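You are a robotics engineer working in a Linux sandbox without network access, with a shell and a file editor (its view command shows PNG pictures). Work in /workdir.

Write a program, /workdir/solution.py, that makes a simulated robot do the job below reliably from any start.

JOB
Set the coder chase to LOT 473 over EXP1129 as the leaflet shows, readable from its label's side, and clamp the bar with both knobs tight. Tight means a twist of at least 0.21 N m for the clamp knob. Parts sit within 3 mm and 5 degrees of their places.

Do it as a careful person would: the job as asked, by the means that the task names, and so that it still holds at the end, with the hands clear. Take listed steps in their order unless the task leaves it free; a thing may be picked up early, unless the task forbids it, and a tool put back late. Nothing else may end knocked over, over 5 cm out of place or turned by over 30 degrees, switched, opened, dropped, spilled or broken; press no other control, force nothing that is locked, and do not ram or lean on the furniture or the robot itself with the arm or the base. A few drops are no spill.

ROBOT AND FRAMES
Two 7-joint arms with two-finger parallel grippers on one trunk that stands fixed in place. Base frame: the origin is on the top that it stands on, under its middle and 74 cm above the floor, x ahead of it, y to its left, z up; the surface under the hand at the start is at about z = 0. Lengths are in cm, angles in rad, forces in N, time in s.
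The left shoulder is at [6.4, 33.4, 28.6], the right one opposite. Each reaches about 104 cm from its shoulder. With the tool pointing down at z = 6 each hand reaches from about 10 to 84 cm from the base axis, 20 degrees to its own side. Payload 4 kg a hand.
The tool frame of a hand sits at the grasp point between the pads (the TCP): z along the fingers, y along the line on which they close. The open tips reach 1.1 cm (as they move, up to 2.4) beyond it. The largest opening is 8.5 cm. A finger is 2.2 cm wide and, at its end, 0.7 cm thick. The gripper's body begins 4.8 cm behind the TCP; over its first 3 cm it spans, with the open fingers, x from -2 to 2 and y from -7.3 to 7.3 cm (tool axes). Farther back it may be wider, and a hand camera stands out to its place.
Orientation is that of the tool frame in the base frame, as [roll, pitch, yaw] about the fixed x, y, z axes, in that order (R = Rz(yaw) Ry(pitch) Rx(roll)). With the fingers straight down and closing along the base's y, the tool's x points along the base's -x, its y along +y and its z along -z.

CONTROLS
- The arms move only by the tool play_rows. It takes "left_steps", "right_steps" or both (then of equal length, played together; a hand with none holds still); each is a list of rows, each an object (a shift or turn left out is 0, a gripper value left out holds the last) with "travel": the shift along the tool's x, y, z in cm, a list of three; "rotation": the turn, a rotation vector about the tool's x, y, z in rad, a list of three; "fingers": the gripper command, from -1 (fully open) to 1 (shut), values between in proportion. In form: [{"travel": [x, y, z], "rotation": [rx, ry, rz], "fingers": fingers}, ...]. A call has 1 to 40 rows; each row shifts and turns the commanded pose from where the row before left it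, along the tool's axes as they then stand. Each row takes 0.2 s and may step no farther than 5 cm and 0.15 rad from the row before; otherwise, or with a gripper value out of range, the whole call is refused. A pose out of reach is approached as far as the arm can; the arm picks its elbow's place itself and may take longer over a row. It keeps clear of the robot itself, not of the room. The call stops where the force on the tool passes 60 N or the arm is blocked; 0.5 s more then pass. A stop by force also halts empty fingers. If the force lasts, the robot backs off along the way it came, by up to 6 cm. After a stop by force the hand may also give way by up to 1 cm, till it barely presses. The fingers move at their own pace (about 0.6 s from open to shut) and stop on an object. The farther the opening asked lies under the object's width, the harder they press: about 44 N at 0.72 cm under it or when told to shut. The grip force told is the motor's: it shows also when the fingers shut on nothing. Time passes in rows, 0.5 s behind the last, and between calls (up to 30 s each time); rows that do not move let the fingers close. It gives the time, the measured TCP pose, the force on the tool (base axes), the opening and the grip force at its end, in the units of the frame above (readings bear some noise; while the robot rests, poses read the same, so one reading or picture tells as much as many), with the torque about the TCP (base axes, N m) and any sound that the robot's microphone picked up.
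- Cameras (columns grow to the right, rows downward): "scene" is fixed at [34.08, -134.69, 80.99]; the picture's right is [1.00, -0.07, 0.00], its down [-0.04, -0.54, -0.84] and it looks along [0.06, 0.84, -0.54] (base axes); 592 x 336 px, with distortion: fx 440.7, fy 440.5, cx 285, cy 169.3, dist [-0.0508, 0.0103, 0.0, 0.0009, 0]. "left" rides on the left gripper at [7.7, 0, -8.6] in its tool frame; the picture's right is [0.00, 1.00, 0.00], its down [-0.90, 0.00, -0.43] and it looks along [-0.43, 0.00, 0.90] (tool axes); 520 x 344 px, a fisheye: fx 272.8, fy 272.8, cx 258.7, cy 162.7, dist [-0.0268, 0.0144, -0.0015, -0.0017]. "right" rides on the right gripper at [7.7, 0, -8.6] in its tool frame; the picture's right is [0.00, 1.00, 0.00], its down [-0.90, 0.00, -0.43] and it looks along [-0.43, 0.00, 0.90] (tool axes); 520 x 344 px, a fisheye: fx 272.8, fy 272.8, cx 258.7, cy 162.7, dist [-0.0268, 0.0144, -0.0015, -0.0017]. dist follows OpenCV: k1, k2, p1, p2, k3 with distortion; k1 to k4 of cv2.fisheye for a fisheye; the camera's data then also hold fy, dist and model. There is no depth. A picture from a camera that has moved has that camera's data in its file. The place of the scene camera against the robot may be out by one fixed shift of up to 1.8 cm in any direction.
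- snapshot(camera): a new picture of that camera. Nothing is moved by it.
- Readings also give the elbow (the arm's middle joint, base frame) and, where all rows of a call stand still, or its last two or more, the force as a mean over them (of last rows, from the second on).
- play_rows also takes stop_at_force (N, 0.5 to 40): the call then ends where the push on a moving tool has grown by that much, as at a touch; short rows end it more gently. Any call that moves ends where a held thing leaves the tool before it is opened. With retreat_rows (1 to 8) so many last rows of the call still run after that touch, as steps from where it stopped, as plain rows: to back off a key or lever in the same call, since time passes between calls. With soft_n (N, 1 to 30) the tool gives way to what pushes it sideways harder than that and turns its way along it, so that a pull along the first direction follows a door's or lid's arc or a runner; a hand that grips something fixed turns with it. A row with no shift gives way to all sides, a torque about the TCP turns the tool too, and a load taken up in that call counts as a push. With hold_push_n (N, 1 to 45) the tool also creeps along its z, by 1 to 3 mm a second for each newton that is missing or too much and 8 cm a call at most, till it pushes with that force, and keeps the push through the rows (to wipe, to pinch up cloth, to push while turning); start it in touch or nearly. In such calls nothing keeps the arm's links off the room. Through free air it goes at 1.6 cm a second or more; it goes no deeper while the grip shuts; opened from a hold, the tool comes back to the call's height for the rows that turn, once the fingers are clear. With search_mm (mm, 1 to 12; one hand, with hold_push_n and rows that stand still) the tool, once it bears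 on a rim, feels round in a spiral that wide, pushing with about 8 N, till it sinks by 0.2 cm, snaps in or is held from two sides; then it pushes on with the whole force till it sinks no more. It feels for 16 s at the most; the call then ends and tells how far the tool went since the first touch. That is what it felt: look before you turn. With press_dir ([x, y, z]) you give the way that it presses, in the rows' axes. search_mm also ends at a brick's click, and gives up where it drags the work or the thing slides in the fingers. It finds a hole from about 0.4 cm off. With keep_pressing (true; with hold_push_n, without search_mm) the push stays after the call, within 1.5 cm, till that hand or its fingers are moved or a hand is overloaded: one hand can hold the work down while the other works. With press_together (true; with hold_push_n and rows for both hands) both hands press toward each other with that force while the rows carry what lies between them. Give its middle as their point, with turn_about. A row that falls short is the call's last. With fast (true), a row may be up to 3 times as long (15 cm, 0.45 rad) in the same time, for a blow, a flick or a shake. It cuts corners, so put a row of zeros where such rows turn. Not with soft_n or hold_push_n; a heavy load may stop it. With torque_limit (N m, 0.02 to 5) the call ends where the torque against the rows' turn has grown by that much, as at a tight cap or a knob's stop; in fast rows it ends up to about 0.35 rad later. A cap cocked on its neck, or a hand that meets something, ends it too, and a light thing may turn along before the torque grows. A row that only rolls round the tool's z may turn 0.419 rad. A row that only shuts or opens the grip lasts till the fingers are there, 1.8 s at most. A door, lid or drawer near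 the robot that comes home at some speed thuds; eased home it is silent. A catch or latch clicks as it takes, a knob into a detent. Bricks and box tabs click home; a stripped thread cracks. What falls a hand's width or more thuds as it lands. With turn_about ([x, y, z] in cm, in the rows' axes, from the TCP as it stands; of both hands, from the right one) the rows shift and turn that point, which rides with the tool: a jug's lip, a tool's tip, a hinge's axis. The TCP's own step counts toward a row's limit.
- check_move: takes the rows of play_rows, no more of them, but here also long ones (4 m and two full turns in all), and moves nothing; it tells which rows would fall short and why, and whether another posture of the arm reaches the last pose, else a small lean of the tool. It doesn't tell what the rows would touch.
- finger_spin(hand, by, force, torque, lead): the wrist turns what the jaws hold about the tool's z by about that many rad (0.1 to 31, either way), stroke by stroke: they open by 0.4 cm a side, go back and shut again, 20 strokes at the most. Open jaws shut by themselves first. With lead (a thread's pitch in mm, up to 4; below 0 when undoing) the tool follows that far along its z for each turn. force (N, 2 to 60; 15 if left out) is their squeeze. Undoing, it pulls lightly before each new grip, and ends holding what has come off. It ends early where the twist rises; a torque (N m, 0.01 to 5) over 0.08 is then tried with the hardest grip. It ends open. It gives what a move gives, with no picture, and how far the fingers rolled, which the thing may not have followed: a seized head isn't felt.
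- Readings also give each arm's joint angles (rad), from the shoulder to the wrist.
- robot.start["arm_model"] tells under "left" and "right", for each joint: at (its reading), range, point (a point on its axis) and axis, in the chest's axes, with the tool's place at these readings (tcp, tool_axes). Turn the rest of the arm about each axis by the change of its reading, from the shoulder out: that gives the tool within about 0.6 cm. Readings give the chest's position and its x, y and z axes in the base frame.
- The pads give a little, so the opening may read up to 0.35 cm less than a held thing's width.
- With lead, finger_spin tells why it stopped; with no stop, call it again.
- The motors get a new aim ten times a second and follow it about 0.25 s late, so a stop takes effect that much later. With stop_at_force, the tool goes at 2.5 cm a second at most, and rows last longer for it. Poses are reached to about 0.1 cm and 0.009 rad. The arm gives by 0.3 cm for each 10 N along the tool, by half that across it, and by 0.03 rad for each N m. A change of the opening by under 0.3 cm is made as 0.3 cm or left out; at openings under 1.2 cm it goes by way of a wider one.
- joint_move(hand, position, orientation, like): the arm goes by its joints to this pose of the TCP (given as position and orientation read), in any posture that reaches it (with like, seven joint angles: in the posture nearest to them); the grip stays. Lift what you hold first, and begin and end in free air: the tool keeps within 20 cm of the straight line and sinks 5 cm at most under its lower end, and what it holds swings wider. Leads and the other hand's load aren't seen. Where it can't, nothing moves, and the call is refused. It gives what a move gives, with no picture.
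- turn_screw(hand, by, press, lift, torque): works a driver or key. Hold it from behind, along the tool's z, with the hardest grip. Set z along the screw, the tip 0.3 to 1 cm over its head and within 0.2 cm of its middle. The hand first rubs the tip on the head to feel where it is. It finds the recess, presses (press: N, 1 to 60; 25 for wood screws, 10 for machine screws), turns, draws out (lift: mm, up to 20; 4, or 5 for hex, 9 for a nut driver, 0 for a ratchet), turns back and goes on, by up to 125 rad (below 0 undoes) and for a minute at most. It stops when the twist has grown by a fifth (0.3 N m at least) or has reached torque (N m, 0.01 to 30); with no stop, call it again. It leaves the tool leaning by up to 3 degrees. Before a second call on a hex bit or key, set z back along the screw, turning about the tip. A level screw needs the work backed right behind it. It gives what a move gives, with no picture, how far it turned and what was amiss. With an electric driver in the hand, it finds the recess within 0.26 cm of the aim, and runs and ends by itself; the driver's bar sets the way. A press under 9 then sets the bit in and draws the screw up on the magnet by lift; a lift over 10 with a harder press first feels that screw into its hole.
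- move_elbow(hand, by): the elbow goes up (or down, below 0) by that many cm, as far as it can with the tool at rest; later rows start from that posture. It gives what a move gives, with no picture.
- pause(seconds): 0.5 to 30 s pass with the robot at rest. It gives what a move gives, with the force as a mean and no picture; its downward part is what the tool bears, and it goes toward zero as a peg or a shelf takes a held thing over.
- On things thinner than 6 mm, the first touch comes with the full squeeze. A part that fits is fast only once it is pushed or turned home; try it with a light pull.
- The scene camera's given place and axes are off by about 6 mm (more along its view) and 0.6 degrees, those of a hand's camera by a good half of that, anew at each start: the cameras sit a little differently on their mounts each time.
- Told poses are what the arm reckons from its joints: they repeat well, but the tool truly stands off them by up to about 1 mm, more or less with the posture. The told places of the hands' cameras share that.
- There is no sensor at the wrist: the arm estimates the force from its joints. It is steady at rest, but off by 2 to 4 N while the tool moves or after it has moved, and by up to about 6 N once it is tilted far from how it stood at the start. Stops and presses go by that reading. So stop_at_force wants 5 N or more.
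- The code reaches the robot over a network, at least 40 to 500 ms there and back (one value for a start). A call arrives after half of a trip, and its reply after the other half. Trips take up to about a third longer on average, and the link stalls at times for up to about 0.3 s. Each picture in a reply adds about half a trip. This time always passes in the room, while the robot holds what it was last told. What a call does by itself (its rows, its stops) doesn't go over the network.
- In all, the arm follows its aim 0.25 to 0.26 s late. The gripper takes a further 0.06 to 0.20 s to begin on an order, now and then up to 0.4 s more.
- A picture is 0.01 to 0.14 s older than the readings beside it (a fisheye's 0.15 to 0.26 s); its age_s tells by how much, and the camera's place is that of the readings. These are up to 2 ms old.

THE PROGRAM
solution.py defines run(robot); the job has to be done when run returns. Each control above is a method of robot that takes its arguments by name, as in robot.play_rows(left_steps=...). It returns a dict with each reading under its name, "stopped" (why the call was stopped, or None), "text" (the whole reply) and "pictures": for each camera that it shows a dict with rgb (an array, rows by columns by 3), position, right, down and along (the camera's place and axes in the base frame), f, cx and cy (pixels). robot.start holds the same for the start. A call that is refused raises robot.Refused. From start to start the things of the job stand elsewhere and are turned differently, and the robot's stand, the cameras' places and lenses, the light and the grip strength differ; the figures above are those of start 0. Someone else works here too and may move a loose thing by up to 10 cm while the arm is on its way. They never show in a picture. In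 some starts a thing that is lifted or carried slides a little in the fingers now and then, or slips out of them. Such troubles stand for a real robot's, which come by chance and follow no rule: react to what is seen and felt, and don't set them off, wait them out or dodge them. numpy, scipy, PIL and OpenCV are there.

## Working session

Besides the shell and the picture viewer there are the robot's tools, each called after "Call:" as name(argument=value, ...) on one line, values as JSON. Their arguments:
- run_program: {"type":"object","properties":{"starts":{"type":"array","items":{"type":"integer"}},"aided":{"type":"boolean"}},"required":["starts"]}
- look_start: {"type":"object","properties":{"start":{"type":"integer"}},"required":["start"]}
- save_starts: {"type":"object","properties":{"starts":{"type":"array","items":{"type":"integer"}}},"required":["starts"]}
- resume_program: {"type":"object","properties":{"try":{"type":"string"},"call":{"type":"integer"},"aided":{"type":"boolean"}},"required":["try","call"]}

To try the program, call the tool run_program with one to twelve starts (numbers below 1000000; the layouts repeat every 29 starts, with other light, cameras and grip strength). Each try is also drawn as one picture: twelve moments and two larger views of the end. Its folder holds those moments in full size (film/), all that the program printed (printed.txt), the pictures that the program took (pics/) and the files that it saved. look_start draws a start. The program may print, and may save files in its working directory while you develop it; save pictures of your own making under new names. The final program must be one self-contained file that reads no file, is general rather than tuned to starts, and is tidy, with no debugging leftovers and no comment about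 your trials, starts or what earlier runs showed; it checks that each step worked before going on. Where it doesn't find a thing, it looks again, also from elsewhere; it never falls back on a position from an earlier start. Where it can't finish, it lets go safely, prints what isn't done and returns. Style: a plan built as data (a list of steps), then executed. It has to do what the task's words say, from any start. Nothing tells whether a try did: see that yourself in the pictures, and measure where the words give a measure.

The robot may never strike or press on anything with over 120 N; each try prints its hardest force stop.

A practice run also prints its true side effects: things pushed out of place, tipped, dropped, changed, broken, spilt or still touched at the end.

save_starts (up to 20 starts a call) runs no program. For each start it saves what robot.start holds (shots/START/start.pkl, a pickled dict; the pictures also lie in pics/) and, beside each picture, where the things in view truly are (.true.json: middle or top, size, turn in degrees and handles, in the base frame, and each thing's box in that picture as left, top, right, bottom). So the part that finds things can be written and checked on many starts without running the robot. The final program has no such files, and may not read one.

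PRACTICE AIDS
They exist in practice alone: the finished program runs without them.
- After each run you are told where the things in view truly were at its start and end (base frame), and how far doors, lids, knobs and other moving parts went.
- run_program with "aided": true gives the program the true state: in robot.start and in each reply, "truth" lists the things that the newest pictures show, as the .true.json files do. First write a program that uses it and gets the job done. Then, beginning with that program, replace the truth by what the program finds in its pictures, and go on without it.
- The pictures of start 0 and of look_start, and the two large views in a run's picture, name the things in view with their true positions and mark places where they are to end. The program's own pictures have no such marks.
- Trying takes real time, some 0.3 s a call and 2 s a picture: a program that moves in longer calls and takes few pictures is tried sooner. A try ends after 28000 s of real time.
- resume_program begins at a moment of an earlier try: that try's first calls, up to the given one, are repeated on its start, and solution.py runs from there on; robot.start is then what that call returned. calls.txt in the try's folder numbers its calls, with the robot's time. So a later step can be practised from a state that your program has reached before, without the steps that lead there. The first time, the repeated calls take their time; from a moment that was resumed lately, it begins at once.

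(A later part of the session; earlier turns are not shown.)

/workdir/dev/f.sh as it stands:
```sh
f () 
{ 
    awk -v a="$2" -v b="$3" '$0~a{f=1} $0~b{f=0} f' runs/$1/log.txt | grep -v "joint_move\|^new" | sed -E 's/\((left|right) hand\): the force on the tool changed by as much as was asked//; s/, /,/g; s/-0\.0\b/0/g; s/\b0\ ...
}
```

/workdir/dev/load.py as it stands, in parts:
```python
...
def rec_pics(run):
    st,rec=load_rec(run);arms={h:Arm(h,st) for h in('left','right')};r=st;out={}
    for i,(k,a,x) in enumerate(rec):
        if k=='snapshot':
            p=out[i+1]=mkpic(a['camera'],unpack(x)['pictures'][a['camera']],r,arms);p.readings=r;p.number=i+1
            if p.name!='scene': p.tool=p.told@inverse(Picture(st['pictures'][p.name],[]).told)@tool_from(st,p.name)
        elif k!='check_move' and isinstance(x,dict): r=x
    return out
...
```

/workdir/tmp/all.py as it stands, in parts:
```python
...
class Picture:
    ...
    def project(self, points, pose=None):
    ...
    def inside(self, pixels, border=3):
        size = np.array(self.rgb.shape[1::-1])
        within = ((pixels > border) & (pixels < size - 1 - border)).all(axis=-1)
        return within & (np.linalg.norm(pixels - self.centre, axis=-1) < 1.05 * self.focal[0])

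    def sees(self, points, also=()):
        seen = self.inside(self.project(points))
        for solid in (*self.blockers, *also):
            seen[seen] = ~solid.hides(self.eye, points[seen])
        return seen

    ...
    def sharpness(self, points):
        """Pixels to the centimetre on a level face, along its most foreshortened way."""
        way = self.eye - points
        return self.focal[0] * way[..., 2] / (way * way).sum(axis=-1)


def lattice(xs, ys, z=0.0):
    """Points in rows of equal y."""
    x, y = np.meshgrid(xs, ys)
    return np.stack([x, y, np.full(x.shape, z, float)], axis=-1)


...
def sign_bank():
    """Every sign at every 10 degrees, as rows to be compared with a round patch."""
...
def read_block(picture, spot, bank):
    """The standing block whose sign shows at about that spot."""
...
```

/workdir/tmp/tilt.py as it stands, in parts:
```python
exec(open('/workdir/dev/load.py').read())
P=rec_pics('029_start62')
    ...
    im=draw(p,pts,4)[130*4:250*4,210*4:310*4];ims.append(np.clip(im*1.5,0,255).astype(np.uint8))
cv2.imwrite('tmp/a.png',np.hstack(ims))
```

Call:
run_program(starts=[66,64,69,70,71,72,73,75,77,80])

```text
start 66: the program ran to its end; ended at 1463 s after 799 calls; force stops 0; side effects: none; picture: runs/030_start66/film.png
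truly, at the start (base frame, cm): coder chase middle [35.7, -26.5, 3.4], turned -45.0 degrees; letter l type block middle [58.8, -53.6, 1.9], turned -57.0 degrees; letter o type block middle [9.4, -2.3, 1.9], turned -176.0 degrees; letter t type block middle [36.2, -52.3, 1.9], turned 114.0 degrees; four type block middle [19.1, 5.5, 1.9], turned -49.0 degrees; seven type block middle [39.1, -42.7, 1.9], turned 29.0 degrees; three type block middle [38.8, -16.4, 1.9], turned 27.0 degrees; letter e type block middle [32.6, -39.8, 1.9], turned -10.0 degrees; letter x type block middle [33.9, -11.2, 1.9], turned -157.0 degrees; letter p type block middle [45.8, -16.6, 1.9], turned -124.0 degrees; one type block middle [38.6, -5.5, 1.9], turned 170.0 degrees; one type block middle [46.2, -24.7, 1.9], turned 17.0 degrees; two type block middle [37.2, 2.1, 1.9], turned -152.0 degrees; nine type block middle [46.9, -51.6, 1.9], turned 155.0 degrees; clamp bar middle [58.5, -26.5, 0.5], turned -54.0 degrees; clamp knob middle [6.8, -20.2, 1.0], turned -44.0 degrees
truly, at the end (base frame, cm): coder chase middle [35.7, -26.5, 3.4], turned -45.0 degrees; letter l type block middle [32.8, -19.8, 2.3], turned -45.0 degrees; letter o type block middle [34.4, -21.4, 2.3], turned -45.0 degrees; letter t type block middle [36.0, -23.0, 2.3], turned -45.0 degrees; four type block middle [39.2, -26.2, 2.3], turned -44.0 degrees; seven type block middle [40.8, -27.8, 2.3], turned -45.0 degrees; three type block middle [42.4, -29.4, 2.3], turned -45.0 degrees; letter e type block middle [29.1, -23.6, 2.3], turned -45.0 degrees; letter x type block middle [30.7, -25.2, 2.3], turned -45.0 degrees; letter p type block middle [32.3, -26.8, 2.3], turned -45.0 degrees; one type block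 middle [33.9, -28.3, 2.3], turned -45.0 degrees; one type block middle [35.5, -29.9, 2.3], turned -46.0 degrees; two type block middle [37.1, -31.5, 2.3], turned -45.0 degrees; nine type block middle [38.7, -33.1, 2.3], turned -45.0 degrees; clamp bar middle [35.8, -26.5, 4.7], turned -45.0 degrees; clamp knob middle [28.5, -19.3, 6.1], turned -52.0 degrees
set T in line 1: the type T slipped out of the fingers
The chase is set and clamped.

start 64: the program ran to its end; ended at 1412 s after 852 calls; force stops 0; side effects: none; picture: runs/030_start64/film.png
truly, at the start (base frame, cm): coder chase middle [35.7, -26.5, 3.4], turned -45.0 degrees; letter l type block middle [39.9, -8.7, 1.9], turned -1.0 degrees; letter o type block middle [6.3, -13.5, 1.9], turned 41.0 degrees; letter t type block middle [51.0, -17.4, 1.9], turned 15.0 degrees; four type block middle [11.1, 5.2, 1.9], turned 116.0 degrees; seven type block middle [62.5, -28.8, 1.9], turned 111.0 degrees; three type block middle [21.5, -27.4, 1.9], turned 132.0 degrees; letter e type block middle [71.8, -46.3, 1.9], turned 33.0 degrees; letter x type block middle [20.7, 1.0, 1.9], turned -123.0 degrees; letter p type block middle [60.6, -39.8, 2.0], turned 4.0 degrees; one type block middle [27.0, -0.5, 1.9], turned 7.0 degrees; one type block middle [33.3, -53.5, 1.9], turned 31.0 degrees; two type block middle [56.6, -27.1, 1.9], turned 168.0 degrees; nine type block middle [40.1, -42.5, 1.9], turned -154.0 degrees; clamp bar middle [40.6, -19.0, 0.5], turned 136.0 degrees; clamp knob middle [25.8, -35.4, 1.0], turned -16.0 degrees
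truly, at the end (base frame, cm): coder chase middle [35.7, -26.5, 3.4], turned -45.0 degrees; letter l type block middle [32.8, -19.9, 2.3], turned -45.0 degrees; letter o type block middle [34.4, -21.5, 2.3], turned -45.0 degrees; letter t type block middle [36.0, -23.1, 2.3], turned -46.0 degrees; four type block middle [39.1, -26.3, 2.3], turned -45.0 degrees; seven type block middle [40.8, -27.9, 2.3], turned -45.0 degrees; three type block middle [42.4, -29.5, 2.3], turned -45.0 degrees; letter e type block middle [29.2, -23.5, 2.3], turned -45.0 degrees; letter x type block middle [30.8, -25.1, 2.3], turned -45.0 degrees; letter p type block middle [32.3, -26.7, 2.3], turned -45.0 degrees; one type block middle [35.5, -29.9, 2.3], turned -45.0 degrees; one type block middle [33.9, -28.3, 2.3], turned -45.0 degrees; two type block middle [37.1, -31.5, 2.3], turned -46.0 degrees; nine type block middle [38.7, -33.1, 2.3], turned -45.0 degrees; clamp bar middle [35.7, -26.5, 4.7], turned 135.0 degrees; clamp knob middle [28.5, -19.3, 6.1], turned -25.0 degrees
The chase is set and clamped.

start 69: the program ran to its end; ended at 1450 s after 766 calls; force stops 0; side effects: none; picture: runs/030_start69/film.png
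truly, at the start (base frame, cm): coder chase middle [34.2, -25.5, 3.4], turned -48.0 degrees; letter l type block middle [24.3, -42.4, 1.9], turned -3.0 degrees; letter o type block middle [28.3, 5.7, 1.9], turned 128.0 degrees; letter t type block middle [69.1, -39.3, 1.9], turned -106.0 degrees; four type block middle [21.7, -31.4, 1.9], turned 170.0 degrees; seven type block middle [38.2, -51.8, 1.9], turned 48.0 degrees; three type block middle [13.7, -17.4, 1.9], turned 111.0 degrees; letter e type block middle [50.0, -61.8, 1.9], turned 55.0 degrees; letter x type block middle [38.7, -3.0, 1.9], turned 98.0 degrees; letter p type block middle [49.2, -54.6, 1.9], turned 108.0 degrees; one type block middle [29.8, -2.8, 1.9], turned -89.0 degrees; one type block middle [46.2, -22.8, 1.9], turned -9.0 degrees; two type block middle [24.1, -2.0, 1.9], turned 124.0 degrees; nine type block middle [59.3, -33.1, 1.9], turned 132.0 degrees; clamp bar middle [50.6, -17.5, 0.5], turned -44.0 degrees; clamp knob middle [33.2, -7.0, 1.0], turned 47.0 degrees
truly, at the end (base frame, cm): coder chase middle [34.2, -25.5, 3.4], turned -48.0 degrees; letter l type block middle [31.6, -18.8, 2.3], turned -48.0 degrees; letter o type block middle [33.2, -20.4, 2.3], turned -48.0 degrees; letter t type block middle [34.7, -22.1, 2.3], turned -48.0 degrees; four type block middle [37.6, -25.4, 2.3], turned -48.0 degrees; seven type block middle [39.2, -27.2, 2.3], turned -48.0 degrees; three type block middle [40.7, -28.8, 2.3], turned -48.0 degrees; letter e type block middle [27.8, -22.2, 2.3], turned -48.0 degrees; letter x type block middle [29.3, -23.9, 2.3], turned -48.0 degrees; letter p type block middle [30.8, -25.6, 2.3], turned -48.0 degrees; one type block middle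 [32.3, -27.3, 2.3], turned -48.0 degrees; one type block middle [33.8, -29.0, 2.3], turned -48.0 degrees; two type block middle [35.3, -30.6, 2.3], turned -48.0 degrees; nine type block middle [36.8, -32.3, 2.3], turned -48.0 degrees; clamp bar middle [34.2, -25.5, 4.7], turned -48.0 degrees; clamp knob middle [41.0, -33.1, 6.1], turned -28.0 degrees
set L in line 1: the type L was not gripped
The chase is set and clamped.

start 70: the program ran to its end; ended at 1305 s after 795 calls; force stops 0; side effects: none; picture: runs/030_start70/film.png
truly, at the start (base frame, cm): coder chase middle [20.7, 1.2, 3.4], turned -91.0 degrees; letter l type block middle [30.2, -21.4, 1.9], turned 31.0 degrees; letter o type block middle [8.9, 22.5, 1.9], turned -152.0 degrees; letter t type block middle [32.4, -33.9, 1.9], turned 176.0 degrees; four type block middle [18.9, 38.5, 1.9], turned 108.0 degrees; seven type block middle [9.6, 11.9, 1.9], turned 114.0 degrees; three type block middle [38.8, 20.5, 1.9], turned 50.0 degrees; letter e type block middle [39.2, -29.9, 1.9], turned -105.0 degrees; letter x type block middle [20.5, 16.8, 2.0], turned 129.0 degrees; letter p type block middle [24.7, -36.8, 1.9], turned -12.0 degrees; one type block middle [-2.3, 23.4, 1.9], turned 43.0 degrees; one type block middle [33.4, -28.4, 1.9], turned 12.0 degrees; two type block middle [33.6, 18.2, 1.9], turned 155.0 degrees; nine type block middle [33.3, -14.8, 1.9], turned -18.0 degrees; clamp bar middle [33.7, 0.5, 0.5], turned -78.0 degrees; clamp knob middle [31.0, 23.5, 1.0], turned 74.0 degrees
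truly, at the end (base frame, cm): coder chase middle [20.7, 1.2, 3.4], turned -92.0 degrees; letter l type block middle [23.5, 7.9, 2.3], turned -92.0 degrees; letter o type block middle [23.5, 5.6, 2.3], turned -91.0 degrees; letter t type block middle [23.4, 3.3, 2.3], turned -91.0 degrees; four type block middle [23.3, -1.2, 2.3], turned -91.0 degrees; seven type block middle [23.3, -3.4, 2.3], turned -92.0 degrees; three type block middle [23.2, -5.7, 2.3], turned -92.0 degrees; letter e type block middle [18.3, 8.0, 2.3], turned -91.0 degrees; letter x type block middle [18.3, 5.8, 2.3], turned -91.0 degrees; letter p type block middle [18.2, 3.4, 2.3], turned -92.0 degrees; one type block middle [18.1, -1.0, 2.3], turned -91.0 degrees; one type block middle [18.2, 1.2, 2.3], turned -92.0 degrees; two type block middle [18.0, -3.3, 2.3], turned -91.0 degrees; nine type block middle [18.0, -5.5, 2.3], turned -91.0 degrees; clamp bar middle [20.8, 1.2, 4.7], turned -92.0 degrees; clamp knob middle [21.0, 11.4, 6.1], turned 45.0 degrees
The chase is set and clamped.

start 71: the program ran to its end; ended at 1457 s after 878 calls; force stops 0; side effects: none; picture: runs/030_start71/film.png
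truly, at the start (base frame, cm): coder chase middle [28.3, -24.6, 3.4], turned -46.0 degrees; letter l type block middle [22.4, -43.1, 1.9], turned -119.0 degrees; letter o type block middle [25.4, -7.7, 1.9], turned 87.0 degrees; letter t type block middle [25.9, -54.2, 1.9], turned 91.0 degrees; four type block middle [13.2, 3.0, 1.9], turned 15.0 degrees; seven type block middle [54.3, -36.0, 1.9], turned 65.0 degrees; letter e type block middle [34.6, -41.5, 1.9], turned -13.0 degrees; letter p type block middle [54.4, -28.2, 1.9], turned -21.0 degrees; one type block middle [20.2, -4.5, 1.9], turned 34.0 degrees; one type block middle [27.3, -38.0, 1.9], turned 41.0 degrees; two type block middle [17.4, -33.9, 1.9], turned 174.0 degrees; nine type block middle [47.2, -21.3, 1.9], turned 24.0 degrees; clamp bar middle [37.1, -20.1, 0.5], turned -42.0 degrees; clamp knob middle [10.0, -24.7, 1.0], turned 93.0 degrees; clamp knob middle [55.2, -51.9, 1.0], turned 14.0 degrees; leaflet middle [54.1, -8.5, 13.3], turned -45.0 degrees
truly, at the end (base frame, cm): coder chase middle [28.3, -24.6, 3.4], turned -46.0 degrees; letter l type block middle [25.4, -17.9, 2.3], turned -46.0 degrees; letter o type block middle [27.0, -19.5, 2.3], turned -46.0 degrees; letter t type block middle [28.6, -21.2, 2.3], turned -46.0 degrees; four type block middle [31.7, -24.4, 2.3], turned -45.0 degrees; seven type block middle [33.3, -26.0, 2.3], turned -46.0 degrees; three type block middle [34.9, -27.6, 2.3], turned -46.0 degrees; letter e type block middle [21.8, -21.6, 2.3], turned -46.0 degrees; letter x type block middle [23.3, -23.1, 2.3], turned -46.0 degrees; letter p type block middle [24.9, -24.8, 2.3], turned -46.0 degrees; one type block middle [28.1, -28.0, 2.3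], turned -46.0 degrees; one type block middle [26.5, -26.4, 2.3], turned -45.0 degrees; two type block middle [29.6, -29.6, 2.3], turned -46.0 degrees; nine type block middle [31.2, -31.2, 2.3], turned -46.0 degrees; clamp bar middle [28.3, -24.5, 4.7], turned -46.0 degrees; clamp knob middle [35.4, -31.9, 6.1], turned 106.0 degrees
set T in line 1: the type T was not gripped
The chase is set and clamped.

start 72: the program ran to its end; ended at 1597 s after 813 calls; force stops 0; side effects: none; picture: runs/030_start72/film.png
truly, at the start (base frame, cm): coder chase middle [28.5, -32.7, 3.4], turned -105.0 degrees; letter l type block middle [40.7, -45.1, 1.9], turned 126.0 degrees; letter o type block middle [27.7, -5.2, 1.9], turned 58.0 degrees; letter t type block middle [67.0, -55.7, 1.9], turned -79.0 degrees; four type block middle [1.8, -16.7, 1.9], turned -91.0 degrees; seven type block middle [49.5, -15.5, 1.9], turned -30.0 degrees; three type block middle [33.4, -1.6, 1.9], turned 89.0 degrees; letter e type block middle [64.9, -27.6, 1.9], turned 88.0 degrees; letter x type block middle [10.3, -17.0, 1.9], turned 5.0 degrees; letter p type block middle [52.5, -60.7, 1.9], turned -84.0 degrees; one type block middle [31.7, 3.8, 1.9], turned 148.0 degrees; one type block middle [54.9, -30.9, 1.9], turned -93.0 degrees; two type block middle [25.2, 9.5, 1.9], turned 126.0 degrees; nine type block middle [32.3, -52.7, 1.9], turned -74.0 degrees; clamp bar middle [43.0, -19.1, 0.5], turned 135.0 degrees; clamp knob middle [40.3, -6.3, 1.0], turned 173.0 degrees
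truly, at the end (base frame, cm): coder chase middle [28.7, -32.7, 3.4], turned -104.0 degrees; letter l type block middle [32.9, -26.8, 2.3], turned -104.0 degrees; letter o type block middle [32.3, -29.0, 2.3], turned -104.0 degrees; letter t type block middle [31.7, -31.2, 2.3], turned -105.0 degrees; four type block middle [30.6, -35.5, 2.3], turned -104.0 degrees; seven type block middle [30.1, -37.8, 2.3], turned -104.0 degrees; three type block middle [29.5, -39.9, 2.3], turned -104.0 degrees; letter e type block middle [27.8, -25.6, 2.3], turned -104.0 degrees; letter x type block middle [27.2, -27.7, 2.3], turned -104.0 degrees; letter p type block middle [26.7, -29.9, 2.3], turned -105.0 degrees; one type block middle [26.2, -32.1, 2.3], turned -104.0 degrees; one type block middle [25.5, -34.3, 2.3], turned -104.0 degrees; two type block middle [25.0, -36.5, 2.3], turned -104.0 degrees; nine type block middle [24.5, -38.6, 2.3], turned -105.0 degrees; clamp bar middle [28.7, -32.7, 4.7], turned -104.0 degrees; clamp knob middle [31.2, -22.8, 6.1], turned 133.0 degrees
set X in line 2: the type X slipped out of the fingers
The chase is set and clamped.

start 73: the program ran to its end; ended at 2163 s after 1008 calls; force stops 0; side effects: none; picture: runs/030_start73/film.png
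truly, at the start (base frame, cm): coder chase middle [35.7, -26.5, 3.4], turned -45.0 degrees; letter l type block middle [64.7, -52.5, 1.9], turned -32.0 degrees; letter o type block middle [22.8, 6.5, 1.9], turned 145.0 degrees; letter t type block middle [22.6, -33.2, 1.9], turned 27.0 degrees; four type block middle [33.0, -9.0, 1.9], turned 140.0 degrees; seven type block middle [40.3, -58.5, 1.9], turned -113.0 degrees; three type block middle [24.6, -3.9, 1.9], turned 165.0 degrees; letter e type block middle [32.2, -35.7, 1.9], turned 156.0 degrees; letter x type block middle [38.2, -4.2, 1.9], turned -29.0 degrees; letter p type block middle [69.6, -30.8, 1.9], turned 37.0 degrees; one type block middle [17.6, 1.4, 1.9], turned 55.0 degrees; one type block middle [67.5, -42.3, 1.9], turned 19.0 degrees; two type block middle [7.3, -22.9, 1.9], turned -175.0 degrees; nine type block middle [46.1, -53.9, 1.9], turned 145.0 degrees; clamp bar middle [47.3, -19.8, 0.5], turned 140.0 degrees; clamp knob middle [23.6, -27.5, 1.0], turned -29.0 degrees
truly, at the end (base frame, cm): coder chase middle [35.7, -26.5, 3.4], turned -45.0 degrees; letter l type block middle [32.8, -19.9, 2.3], turned -45.0 degrees; letter o type block middle [34.4, -21.6, 2.3], turned -45.0 degrees; letter t type block middle [36.0, -23.1, 2.3], turned -45.0 degrees; four type block middle [39.2, -26.3, 2.3], turned -45.0 degrees; seven type block middle [40.8, -27.8, 2.3], turned -45.0 degrees; three type block middle [42.3, -29.5, 2.3], turned -45.0 degrees; letter e type block middle [29.2, -23.6, 2.3], turned -45.0 degrees; letter x type block middle [30.7, -25.2, 2.3], turned -45.0 degrees; letter p type block middle [32.3, -26.8, 2.3], turned -45.0 degrees; one type block middle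 [33.9, -28.4, 2.3], turned -45.0 degrees; one type block middle [35.5, -29.9, 2.3], turned -45.0 degrees; two type block middle [7.3, -22.9, 1.9], turned -175.0 degrees; nine type block middle [46.1, -53.9, 1.9], turned 145.0 degrees; clamp bar middle [47.3, -19.8, 0.5], turned 140.0 degrees; clamp knob middle [23.6, -27.5, 1.0], turned -29.0 degrees
set P in line 2: the type P was not gripped
set 2 in line 2: the type 2 is not in sight
set 2 in line 2: the type 2 is not in sight
set 2 in line 2: the type 2 is not in sight
set 2 in line 2: the type 2 is not in sight
set 2 in line 2: the type 2 is not in sight
set 2 in line 2: the type 2 is not in sight
set 2 in line 2: the type 2 is not in sight
set 2 in line 2: the type 2 is not in sight
Not done: set 2 in line 2; set 9 in line 2; lay the bar over the studs; put a knob on the left stud; put a knob on the right stud; tighten the left knob; tighten the right knob; clear the hands

start 75: the program ran to its end; ended at 1456 s after 811 calls; force stops 0; side effects: none; picture: runs/030_start75/film.png
truly, at the start (base frame, cm): coder chase middle [36.2, -28.5, 3.4], turned -56.0 degrees; letter l type block middle [36.3, -58.5, 1.9], turned -34.0 degrees; letter o type block middle [8.4, -1.1, 1.9], turned -147.0 degrees; letter t type block middle [35.6, -52.2, 1.9], turned -113.0 degrees; four type block middle [45.6, -13.2, 1.9], turned 142.0 degrees; seven type block middle [46.9, -53.5, 1.9], turned 114.0 degrees; three type block middle [20.2, 1.4, 1.9], turned -37.0 degrees; letter e type block middle [65.1, -41.0, 1.9], turned -7.0 degrees; letter x type block middle [35.1, -3.8, 1.9], turned 41.0 degrees; letter p type block middle [61.7, -35.0, 1.9], turned -71.0 degrees; one type block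 middle [20.9, -36.4, 1.9], turned -21.0 degrees; one type block middle [54.5, -21.9, 1.9], turned 53.0 degrees; two type block middle [15.5, -27.4, 1.9], turned -178.0 degrees; nine type block middle [58.0, -38.3, 1.9], turned -47.0 degrees; clamp bar middle [43.6, -20.3, 0.5], turned -47.0 degrees; clamp knob middle [27.7, -1.7, 1.0], turned -82.0 degrees
truly, at the end (base frame, cm): coder chase middle [36.2, -28.4, 3.4], turned -56.0 degrees; letter t type block middle [37.1, -25.1, 2.3], turned -56.0 degrees; four type block middle [39.6, -28.8, 2.3], turned -56.0 degrees; seven type block middle [40.9, -30.7, 2.3], turned -56.0 degrees; letter e type block middle [30.3, -24.3, 2.3], turned -56.0 degrees; letter x type block middle [31.5, -26.1, 2.3], turned -56.0 degrees; letter p type block middle [32.8, -28.0, 2.3], turned -56.0 degrees; one type block middle [34.0, -29.9, 2.3], turned -56.0 degrees; one type block middle [35.3, -31.7, 2.3], turned -56.0 degrees; two type block middle [36.6, -33.6, 2.3], turned -56.0 degrees; nine type block middle [37.8, -35.5, 2.3], turned -56.0 degrees; clamp bar middle [36.2, -28.5, 4.7], turned -56.0 degrees; clamp knob middle [30.5, -20.0, 6.1], turned -133.0 degrees; clamp knob middle [41.9, -36.9, 6.1], turned -179.0 degrees; leaflet middle [57.9, -2.7, 13.3], turned -47.0 degrees
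The chase is set and clamped.

start 77: the program ran to its end; ended at 1215 s after 781 calls; force stops 0; side effects: none; picture: runs/030_start77/film.png
truly, at the start (base frame, cm): coder chase middle [37.1, -23.4, 3.4], turned -48.0 degrees; letter l type block middle [36.0, -35.0, 1.9], turned 55.0 degrees; letter o type block middle [6.0, -12.4, 1.9], turned -119.0 degrees; letter t type block middle [67.8, -38.1, 1.9], turned -35.0 degrees; four type block middle [28.6, 0.2, 1.9], turned 149.0 degrees; seven type block middle [49.7, -59.5, 1.9], turned -109.0 degrees; three type block middle [10.3, 3.0, 1.9], turned 111.0 degrees; letter e type block middle [37.3, -58.0, 1.9], turned -90.0 degrees; letter x type block middle [43.6, -9.2, 1.9], turned -150.0 degrees; letter p type block middle [60.0, -38.0, 1.9], turned -80.0 degrees; one type block middle [18.4, -30.7, 1.9], turned -134.0 degrees; one type block middle [68.7, -27.4, 1.9], turned -164.0 degrees; two type block middle [9.5, -18.7, 1.9], turned 154.0 degrees; nine type block middle [55.4, -34.7, 1.9], turned 57.0 degrees; clamp bar middle [42.6, -16.0, 0.5], turned 134.0 degrees; clamp knob middle [56.7, -29.4, 1.0], turned -54.0 degrees
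truly, at the end (base frame, cm): coder chase middle [37.1, -23.4, 3.4], turned -48.0 degrees; letter l type block middle [34.5, -16.7, 2.3], turned -48.0 degrees; letter o type block middle [36.0, -18.3, 2.3], turned -48.0 degrees; letter t type block middle [37.5, -20.0, 2.3], turned -48.0 degrees; four type block middle [40.6, -23.3, 2.3], turned -48.0 degrees; seven type block middle [42.1, -25.0, 2.3], turned -48.0 degrees; three type block middle [43.6, -26.7, 2.3], turned -48.0 degrees; letter e type block middle [30.7, -20.2, 2.3], turned -48.0 degrees; letter x type block middle [32.1, -21.8, 2.3], turned -48.0 degrees; letter p type block middle [33.6, -23.5, 2.3], turned -48.0 degrees; one type block middle [36.7, -26.8, 2.3], turned -48.0 degrees; one type block middle [35.2, -25.2, 2.3], turned -48.0 degrees; two type block middle [38.3, -28.5, 2.3], turned -48.0 degrees; nine type block middle [39.8, -30.1, 2.3], turned -48.0 degrees; clamp bar middle [37.1, -23.5, 4.7], turned 132.0 degrees; clamp knob middle [44.0, -30.9, 6.1], turned -77.0 degrees
set 3 in line 1: the type 3 was not gripped
The chase is set and clamped.

start 80: the program ran to its end; ended at 709 s after 396 calls; force stops 0; side effects: none; picture: runs/030_start80/film.png
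truly, at the start (base frame, cm): coder chase middle [35.9, -26.6, 3.4], turned -47.0 degrees; letter l type block middle [47.7, -57.9, 1.9], turned 53.0 degrees; letter o type block middle [30.1, 7.1, 1.9], turned 166.0 degrees; letter t type block middle [39.4, -49.4, 1.9], turned -37.0 degrees; four type block middle [33.9, 3.4, 1.9], turned 35.0 degrees; seven type block middle [29.3, -42.5, 1.9], turned 34.0 degrees; three type block middle [28.0, 1.2, 1.9], turned -142.0 degrees; letter e type block middle [55.1, -19.1, 1.9], turned 113.0 degrees; letter x type block middle [5.2, -8.3, 1.9], turned 22.0 degrees; letter p type block middle [59.6, -35.9, 1.9], turned -11.0 degrees; one type block middle [21.5, -25.3, 1.9], turned 152.0 degrees; one type block middle [26.2, -45.3, 1.9], turned -124.0 degrees; two type block middle [11.2, -24.3, 1.9], turned 170.0 degrees; nine type block middle [53.8, -33.1, 1.9], turned 24.0 degrees; clamp bar middle [43.4, -19.5, 0.5], turned -40.0 degrees; clamp knob middle [8.4, -18.9, 1.0], turned -28.0 degrees
truly, at the end (base frame, cm): coder chase middle [35.9, -26.6, 3.4], turned -47.0 degrees; letter l type block middle [33.2, -19.8, 2.3], turned -47.0 degrees; letter o type block middle [34.8, -21.5, 2.3], turned -48.0 degrees; letter t type block middle [36.3, -23.2, 2.3], turned -47.0 degrees; four type block middle [39.3, -26.5, 2.3], turned -47.0 degrees; seven type block middle [40.9, -28.1, 2.3], turned -47.0 degrees; three type block middle [42.4, -29.8, 2.3], turned -48.0 degrees; letter e type block middle [29.4, -23.4, 2.3], turned -47.0 degrees; letter x type block middle [31.0, -25.1, 2.3], turned -47.0 degrees; letter p type block middle [32.5, -26.7, 2.3], turned -47.0 degrees; one type block middle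 [35.5, -30.0, 2.3], turned -48.0 degrees; one type block middle [34.0, -28.4, 2.3], turned -47.0 degrees; two type block middle [37.0, -31.7, 2.3], turned -47.0 degrees; nine type block middle [38.6, -33.3, 2.3], turned -47.0 degrees; clamp bar middle [43.4, -19.5, 0.5], turned -40.0 degrees; clamp knob middle [8.4, -18.9, 1.0], turned -28.0 degrees
lay the bar over the studs: no hand has room to take the bar
lay the bar over the studs: no hand has room to take the bar
lay the bar over the studs: no hand has room to take the bar
lay the bar over the studs: no hand has room to take the bar
lay the bar over the studs: no hand has room to take the bar
lay the bar over the studs: no hand has room to take the bar
lay the bar over the studs: no hand has room to take the bar
lay the bar over the studs: no hand has room to take the bar
Not done: lay the bar over the studs; put a knob on the left stud; put a knob on the right stud; tighten the left knob; tighten the right knob; clear the hands
```

```bash
cd /workdir; grep -n "type 2\|forget" runs/030_start73/log.txt | cut -c1-140 | head -12; . dev/f.sh; grep "^chase \[\|^bar \[\|^leaflet\|^mount" runs/030_start80/log.txt | cut -c1-150;  f 030_start80 "===== 14 " "===== 15 " 12; ls runs/030_start80 runs/030_start80/film | head -50 | tr '\n' ' '
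```

```text
322:forget the type P [69.624, -30.909, 3.8, 37.171]
507:TROUBLE the type 2 is not in sight
589:TROUBLE the type 2 is not in sight
681:TROUBLE the type 2 is not in sight
765:TROUBLE the type 2 is not in sight
859:TROUBLE the type 2 is not in sight
957:TROUBLE the type 2 is not in sight
1057:TROUBLE the type 2 is not in sight
1140:TROUBLE the type 2 is not in sight
leaflet 0.46
chase [36.0, -27.0, 2.7, -48.0] 117.92
bar [79.0, -81.5, 1.0, 46.0] 86.219
mount right [0.078, 0.156, -0.4, -0.058, -0.161, -0.106] [35.925, -26.609, 2.697, 0.06, 0.045, -47.156] 0.908
mount left [0.049, 0.031, 0.38, 0.398, 0.09, 0.151] [35.909, -26.56, 2.7, -0.007, 0.079, -47.432] 0.894
===== 14 lay the bar over the studs 689.4 call 378
TROUBLE no hand has room to take the bar
TROUBLE no hand has room to take the bar
TROUBLE no hand has room to take the bar
TROUBLE no hand has room to take the bar
TROUBLE no hand has room to take the bar
TROUBLE no hand has room to take the bar
TROUBLE no hand has room to take the bar
TROUBLE no hand has room to take the bar
real 686 cpu 76
runs/030_start80: calls.txt film film.png log.txt pics printed.txt rec.pkl solution.py state1.pkl state10.pkl state11.pkl state12.pkl state13.pkl state14.pkl state2.pkl state3.pkl state4.pkl state5.pkl state6.pkl state7.pkl state8.pkl state9.pkl  runs/030_start80/film: 00_0s.png 01_26s.png 02_67s.png 03_106s.png 04_134s.png 05_175s.png 06_223s.png 07_280s.png 08_351s.png 09_483s.png 10_599s.png 11_709s.png 
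```

View /workdir/runs/030_start80/film.png

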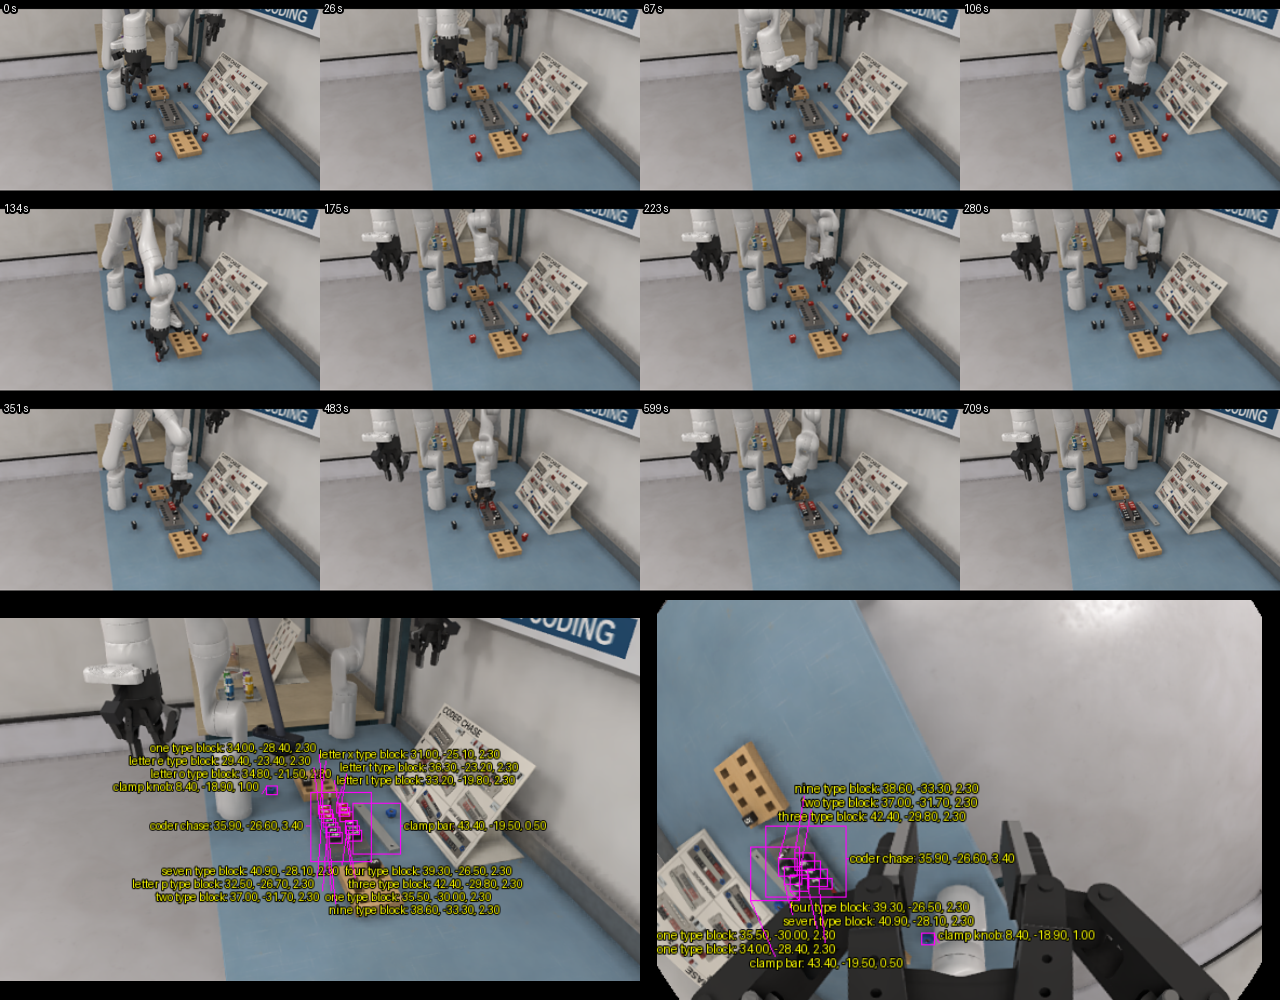

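```bash
cd /workdir; for r in runs/02[39]* runs/030*; do echo -n "${r#runs/} "; grep "^bar \[\|^chase \[" $r/log.txt | head -4 | tr -d ',' | tr '\n' ' '; echo; done | cut -c1-170; cat > tmp/f2.py <<'EOF'
exec(open('/workdir/dev/load.py').read())
P=rec_pics('030_start73');bank=sign_bank();spot=np.array([7.3,-22.9,3.8]);ims=[]
for n,p in P.items():
    if p.name=='scene' or p.sharpness(spot)<4.5 or not p.inside(p.project(spot[None]))[0]: continue
    b=read_block(p,spot,bank);q=copy.copy(p);q.blockers=[];b2=read_block(q,spot,bank)
    if len(ims)<24:
        print(n,p.name,round(p.sharpness(spot),1),p.sees(spot+lattice((-1.1,1.1),(-1.1,1.1))).all(),b.sign,round(b.match,3),b2.sign,round(b2.match,3))
        u=p.project(spot);im=cv2.getRectSubPix(p.rgb[...,::-1].astype(np.uint8),(64,64),tuple(map(float,u)));im=cv2.resize(im,None,fx=2.5,fy=2.5,interpolation=cv2.INTER_CUBIC);cv2.putText(im,str(n),(4,14),0,.5,(0,255,255),1);ims.append(im)
while len(ims)%8: ims.append(ims[0]*0)
cv2.imwrite('tmp/a.png',np.vstack([np.hstack(ims[i:i+8]) for i in range(0,len(ims),8)]))
EOF
python3 tmp/f2.py
```

```text
023_start45 chase [29.5 28.0 2.7 -134.0] 115.728 bar [47.0 24.0 1.0 40.0] 84.054 
023_start47 chase [27.0 33.0 2.7 52.0] 115.293 bar [39.0 21.0 1.0 48.0] 99.2 
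023_start60 chase [38.5 -26.5 2.7 -54.0] 126.105 bar [47.0 -19.5 1.0 134.0] 108.477 
023_start61 chase [36.0 -26.5 2.7 -44.0] 122.593 bar [50.5 -24.0 1.0 122.0] 110.53 
029_start62 chase [36.0 -28.0 2.7 -54.0] 112.762 bar [42.0 -18.5 1.0 134.0] 95.888 
029_start64 chase [35.5 -27.0 2.7 -46.0] 100.035 bar [40.0 -19.0 1.0 134.0] 84.765 bar [11.0 -50.0 1.0 136.0] 56.868 bar [15.5 -54.5 1.0 134.0] 55.491 
029_start65 chase [36.5 -26.5 2.7 -46.0] 121.865 bar [44.5 -20.5 1.0 134.0] 100.102 
029_start66 chase [35.5 -26.5 2.7 -46.0] 103.284 bar [58.5 -27.0 1.0 124.0] 78.534 bar [58.0 -27.0 1.0 126.0] 94.73 
029_start67 chase [21.5 4.0 2.7 -90.0] 108.338 bar [35.0 3.5 1.0 66.0] 100.798 
029_start68 chase [31.0 -30.5 2.7 166.0] 103.762 bar [40.0 -17.5 1.0 132.0] 92.488 
030_start64 chase [35.5 -27.0 2.7 -46.0] 98.959 bar [40.5 -19.0 1.0 136.0] 83.008 
030_start66 chase [35.5 -26.5 2.7 -46.0] 103.755 bar [58.5 -27.0 1.0 124.0] 78.768 bar [58.0 -27.0 1.0 126.0] 95.402 
030_start69 chase [34.0 -25.5 2.7 -48.0] 119.672 bar [50.0 -17.0 1.0 136.0] 108.695 
030_start70 chase [21.0 1.5 2.7 -90.0] 87.155 bar [34.0 0.0 1.0 102.0] 101.296 
030_start71 chase [28.5 -25.0 2.7 -46.0] 116.259 bar [37.0 -20.5 1.0 136.0] 103.016 
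030_start72 chase [28.5 -32.5 2.7 -106.0] 118.92 bar [43.0 -19.5 1.0 136.0] 107.802 
030_start73 chase [35.5 -27.0 2.7 -46.0] 124.178 bar [47.0 -20.5 1.0 140.0] 99.948 
030_start75 chase [36.0 -28.0 2.7 -56.0] 125.694 bar [43.5 -20.0 1.0 132.0] 106.383 
030_start77 chase [37.0 -23.5 2.7 -48.0] 117.278 bar [42.5 -16.0 1.0 134.0] 102.768 
030_start80 chase [36.0 -27.0 2.7 -48.0] 117.92 bar [79.0 -81.5 1.0 46.0] 86.219 
25 right 5.1 True  0.0  0.0
32 right 9.0 True E 0.499 E 0.499
35 right 4.8 True  0.0  0.0
51 right 5.1 True  0.0  0.0
58 left 5.3 False  0.0  0.0
61 left 8.2 True  0.0  0.0
63 left 8.4 True T 0.463 T 0.463
66 left 8.0 True  0.0  0.0
68 left 8.0 True L 0.623 L 0.623
70 left 8.0 True L 0.511 L 0.511
72 left 8.0 True L 0.59 L 0.59
74 left 8.0 True  0.0  0.0
76 left 8.0 True L 0.577 L 0.577
78 left 8.0 True  0.0  0.0
80 left 8.0 True L 0.566 L 0.566
82 left 8.0 True L 0.554 L 0.554
84 left 8.0 True  0.0  0.0
86 left 8.0 True L 0.593 L 0.593
148 left 5.7 True  0.0  0.0
161 left 5.6 False  0.0  0.0
225 right 5.6 False  0.0  0.0
395 right 4.7 False  0.0  0.0
397 right 5.7 True  0.0  0.0
400 right 6.5 True 7 0.637 7 0.637
```

View /workdir/tmp/a.png

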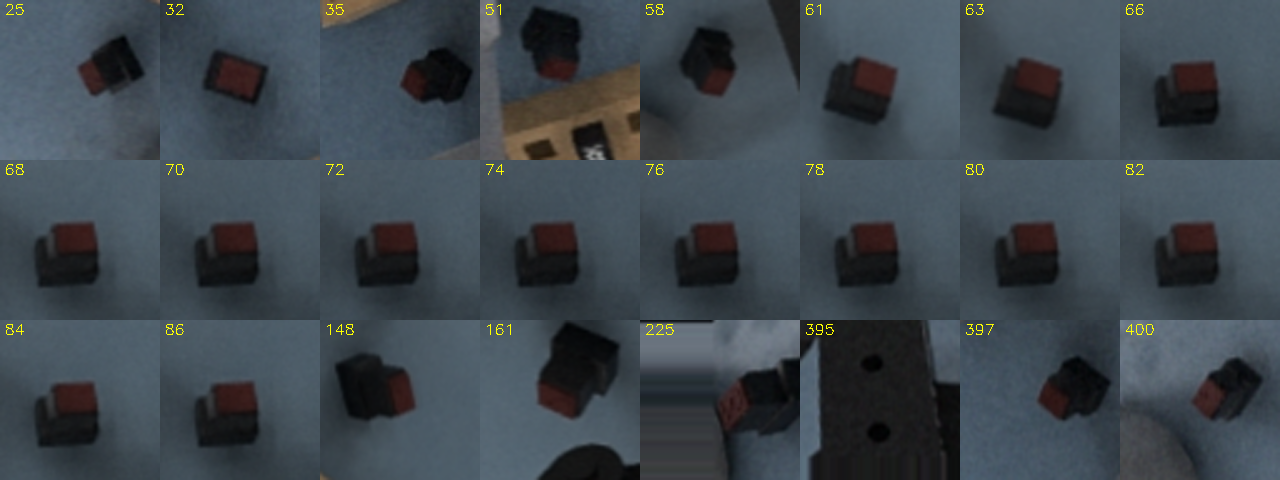

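```bash
cd /workdir; grep "silhouette\|examined" runs/030_start73/log.txt | cut -c1-170 | head -14; python3 - <<'EOF'
import json,glob
keys=set()
for n in range(31):
    for f in glob.glob(f'/workdir/shots/{n}/pics/*.true.json'):
        for t in json.load(open(f))['things']:
            keys|=set(t)
            if n==15 and 'two' in t['name']: print(t)
            if n==14 and 'two' in t['name']: print(t)
print(keys)
EOF
```

```text
  silhouette [62.409, -39.3] [0.883, 0.746, 0.744, 0.842, 0.745, 0.747, 0.776, 0.774, 0.776]
  silhouette [62.409, -39.3] [0.669, 0.669, 0.669, 0.864, 0.725, 0.724, 0.795, 0.7, 0.7, 0.704, 0.704, 0.704]
examined 0.864 [61.972, -40.902, 1.4] [-0.239, -0.971, 0.0]
  silhouette [6.769, -22.562] [0.428, 0.425, 0.423, 0.394, 0.39, 0.393, 0.425, 0.425, 0.425]
  silhouette [7.187, -23.88] [0.364, 0.356, 0.37, 0.308, 0.301, 0.302, 0.388, 0.389, 0.388]
  silhouette [7.805, -22.778] [0.523, 0.565, 0.564, 0.485, 0.482, 0.482, 0.573, 0.575, 0.573]
  silhouette [93.256, -22.131] [0.288, 0.288, 0.274, 0.284, 0.284, 0.305, 0.228, 0.228, 0.228]
  silhouette [7.197, -22.5] [0.374, 0.354, 0.367, 0.316, 0.292, 0.312, 0.398, 0.395, 0.398]
  silhouette [7.488, -22.822] [0.516, 0.501, 0.5, 0.416, 0.41, 0.409, 0.65, 0.649, 0.65]
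  silhouette [27.202, 49.068] [0.336, 0.328, 0.328, 0.355, 0.337, 0.342, 0.32, 0.316, 0.32]
  silhouette [7.74, -22.75] [0.418, 0.421, 0.421, 0.356, 0.356, 0.357, 0.531, 0.534, 0.531]
  silhouette [7.17, -22.696] [0.661, 0.525, 0.525, 0.579, 0.539, 0.538, 0.66, 0.657, 0.66]
  silhouette [7.035, -22.704] [0.387, 0.357, 0.381, 0.332, 0.308, 0.307, 0.416, 0.417, 0.416]
  silhouette [7.106, -22.766] [0.403, 0.4, 0.394, 0.355, 0.353, 0.325, 0.441, 0.441, 0.441]
{'name': 'two type block', 'centre': [25.2, 9.5, 1.9], 'size': [2.0, 2.8, 3.8], 'yaw': 126.0, 'tilt': 0, 'foot_top_z': [0.0, 3.8], 'box': [174, 201, 180, 212]}
{'name': 'two type block', 'centre': [25.2, 9.5, 1.9], 'size': [2.0, 2.8, 3.8], 'yaw': 126.0, 'tilt': 0, 'foot_top_z': [0.0, 3.8]}
{'name': 'two type block', 'centre': [25.2, 9.5, 1.9], 'size': [2.0, 2.8, 3.8], 'yaw': 126.0, 'tilt': 0, 'foot_top_z': [0.0, 3.8], 'box': [355, -12, 391, 23]}
{'name': 'two type block', 'centre': [7.3, -23.0, 1.9], 'size': [2.0, 2.8, 3.8], 'yaw': -175.0, 'tilt': 180, 'foot_top_z': [0.0, 3.8], 'box': [215, 147, 224, 161]}
{'name': 'two type block', 'centre': [7.3, -23.0, 1.9], 'size': [2.0, 2.8, 3.8], 'yaw': -175.0, 'tilt': 180, 'foot_top_z': [0.0, 3.8], 'box': [394, -78, 433, -47]}
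{'name': 'two type block', 'centre': [7.3, -23.0, 1.9], 'size': [2.0, 2.8, 3.8], 'yaw': -175.0, 'tilt': 180, 'foot_top_z': [0.0, 3.8]}
{'box', 'tilt', 'name', 'size', 'yaw', 'foot_top_z', 'centre'}
```

```bash
cd /workdir; python3 - <<'EOF'
import json,glob
for n in range(29):
    T={}
    for f in glob.glob(f'/workdir/shots/{n}/pics/*.true.json'):
        for t in json.load(open(f))['things']: T[(t['name'],tuple(t['centre']))]=t
    odd=[(t['name'],t['centre'],t['tilt'],t['yaw']) for t in T.values() if t['tilt']>3 and 'leaflet' not in t['name']]
    print(n,len(T),sum('type' in t['name'] for t in T.values()),odd)
EOF
ls -d runs/* | sed 's/.*start//' | awk '{print $1%29}' | sort -n | uniq | tr '\n' ' '
```

```text
0 16 13 []
1 16 13 []
2 16 13 []
3 16 13 []
4 16 13 [('letter o type block', [27.0, -6.7, 2.0], 13, 68.0)]
5 16 13 []
6 16 13 [('letter p type block', [60.6, -39.8, 2.0], 10, 4.0)]
7 16 13 []
8 16 13 []
9 16 13 []
10 16 13 []
11 16 13 []
12 16 13 [('letter x type block', [20.5, 16.8, 2.0], 11, 129.0)]
13 16 13 []
14 16 13 []
15 16 13 [('two type block', [7.3, -23.0, 1.9], 180, -175.0)]
16 16 13 []
17 16 13 []
18 16 13 []
19 16 13 []
20 16 13 []
21 16 13 []
22 16 13 []
23 16 13 []
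24 16 13 []
25 16 13 []
26 16 13 []
27 16 13 []
28 16 12 []
1 2 3 4 5 6 7 8 9 10 11 12 13 14 15 16 17 18 19 20 21 22 24 
```

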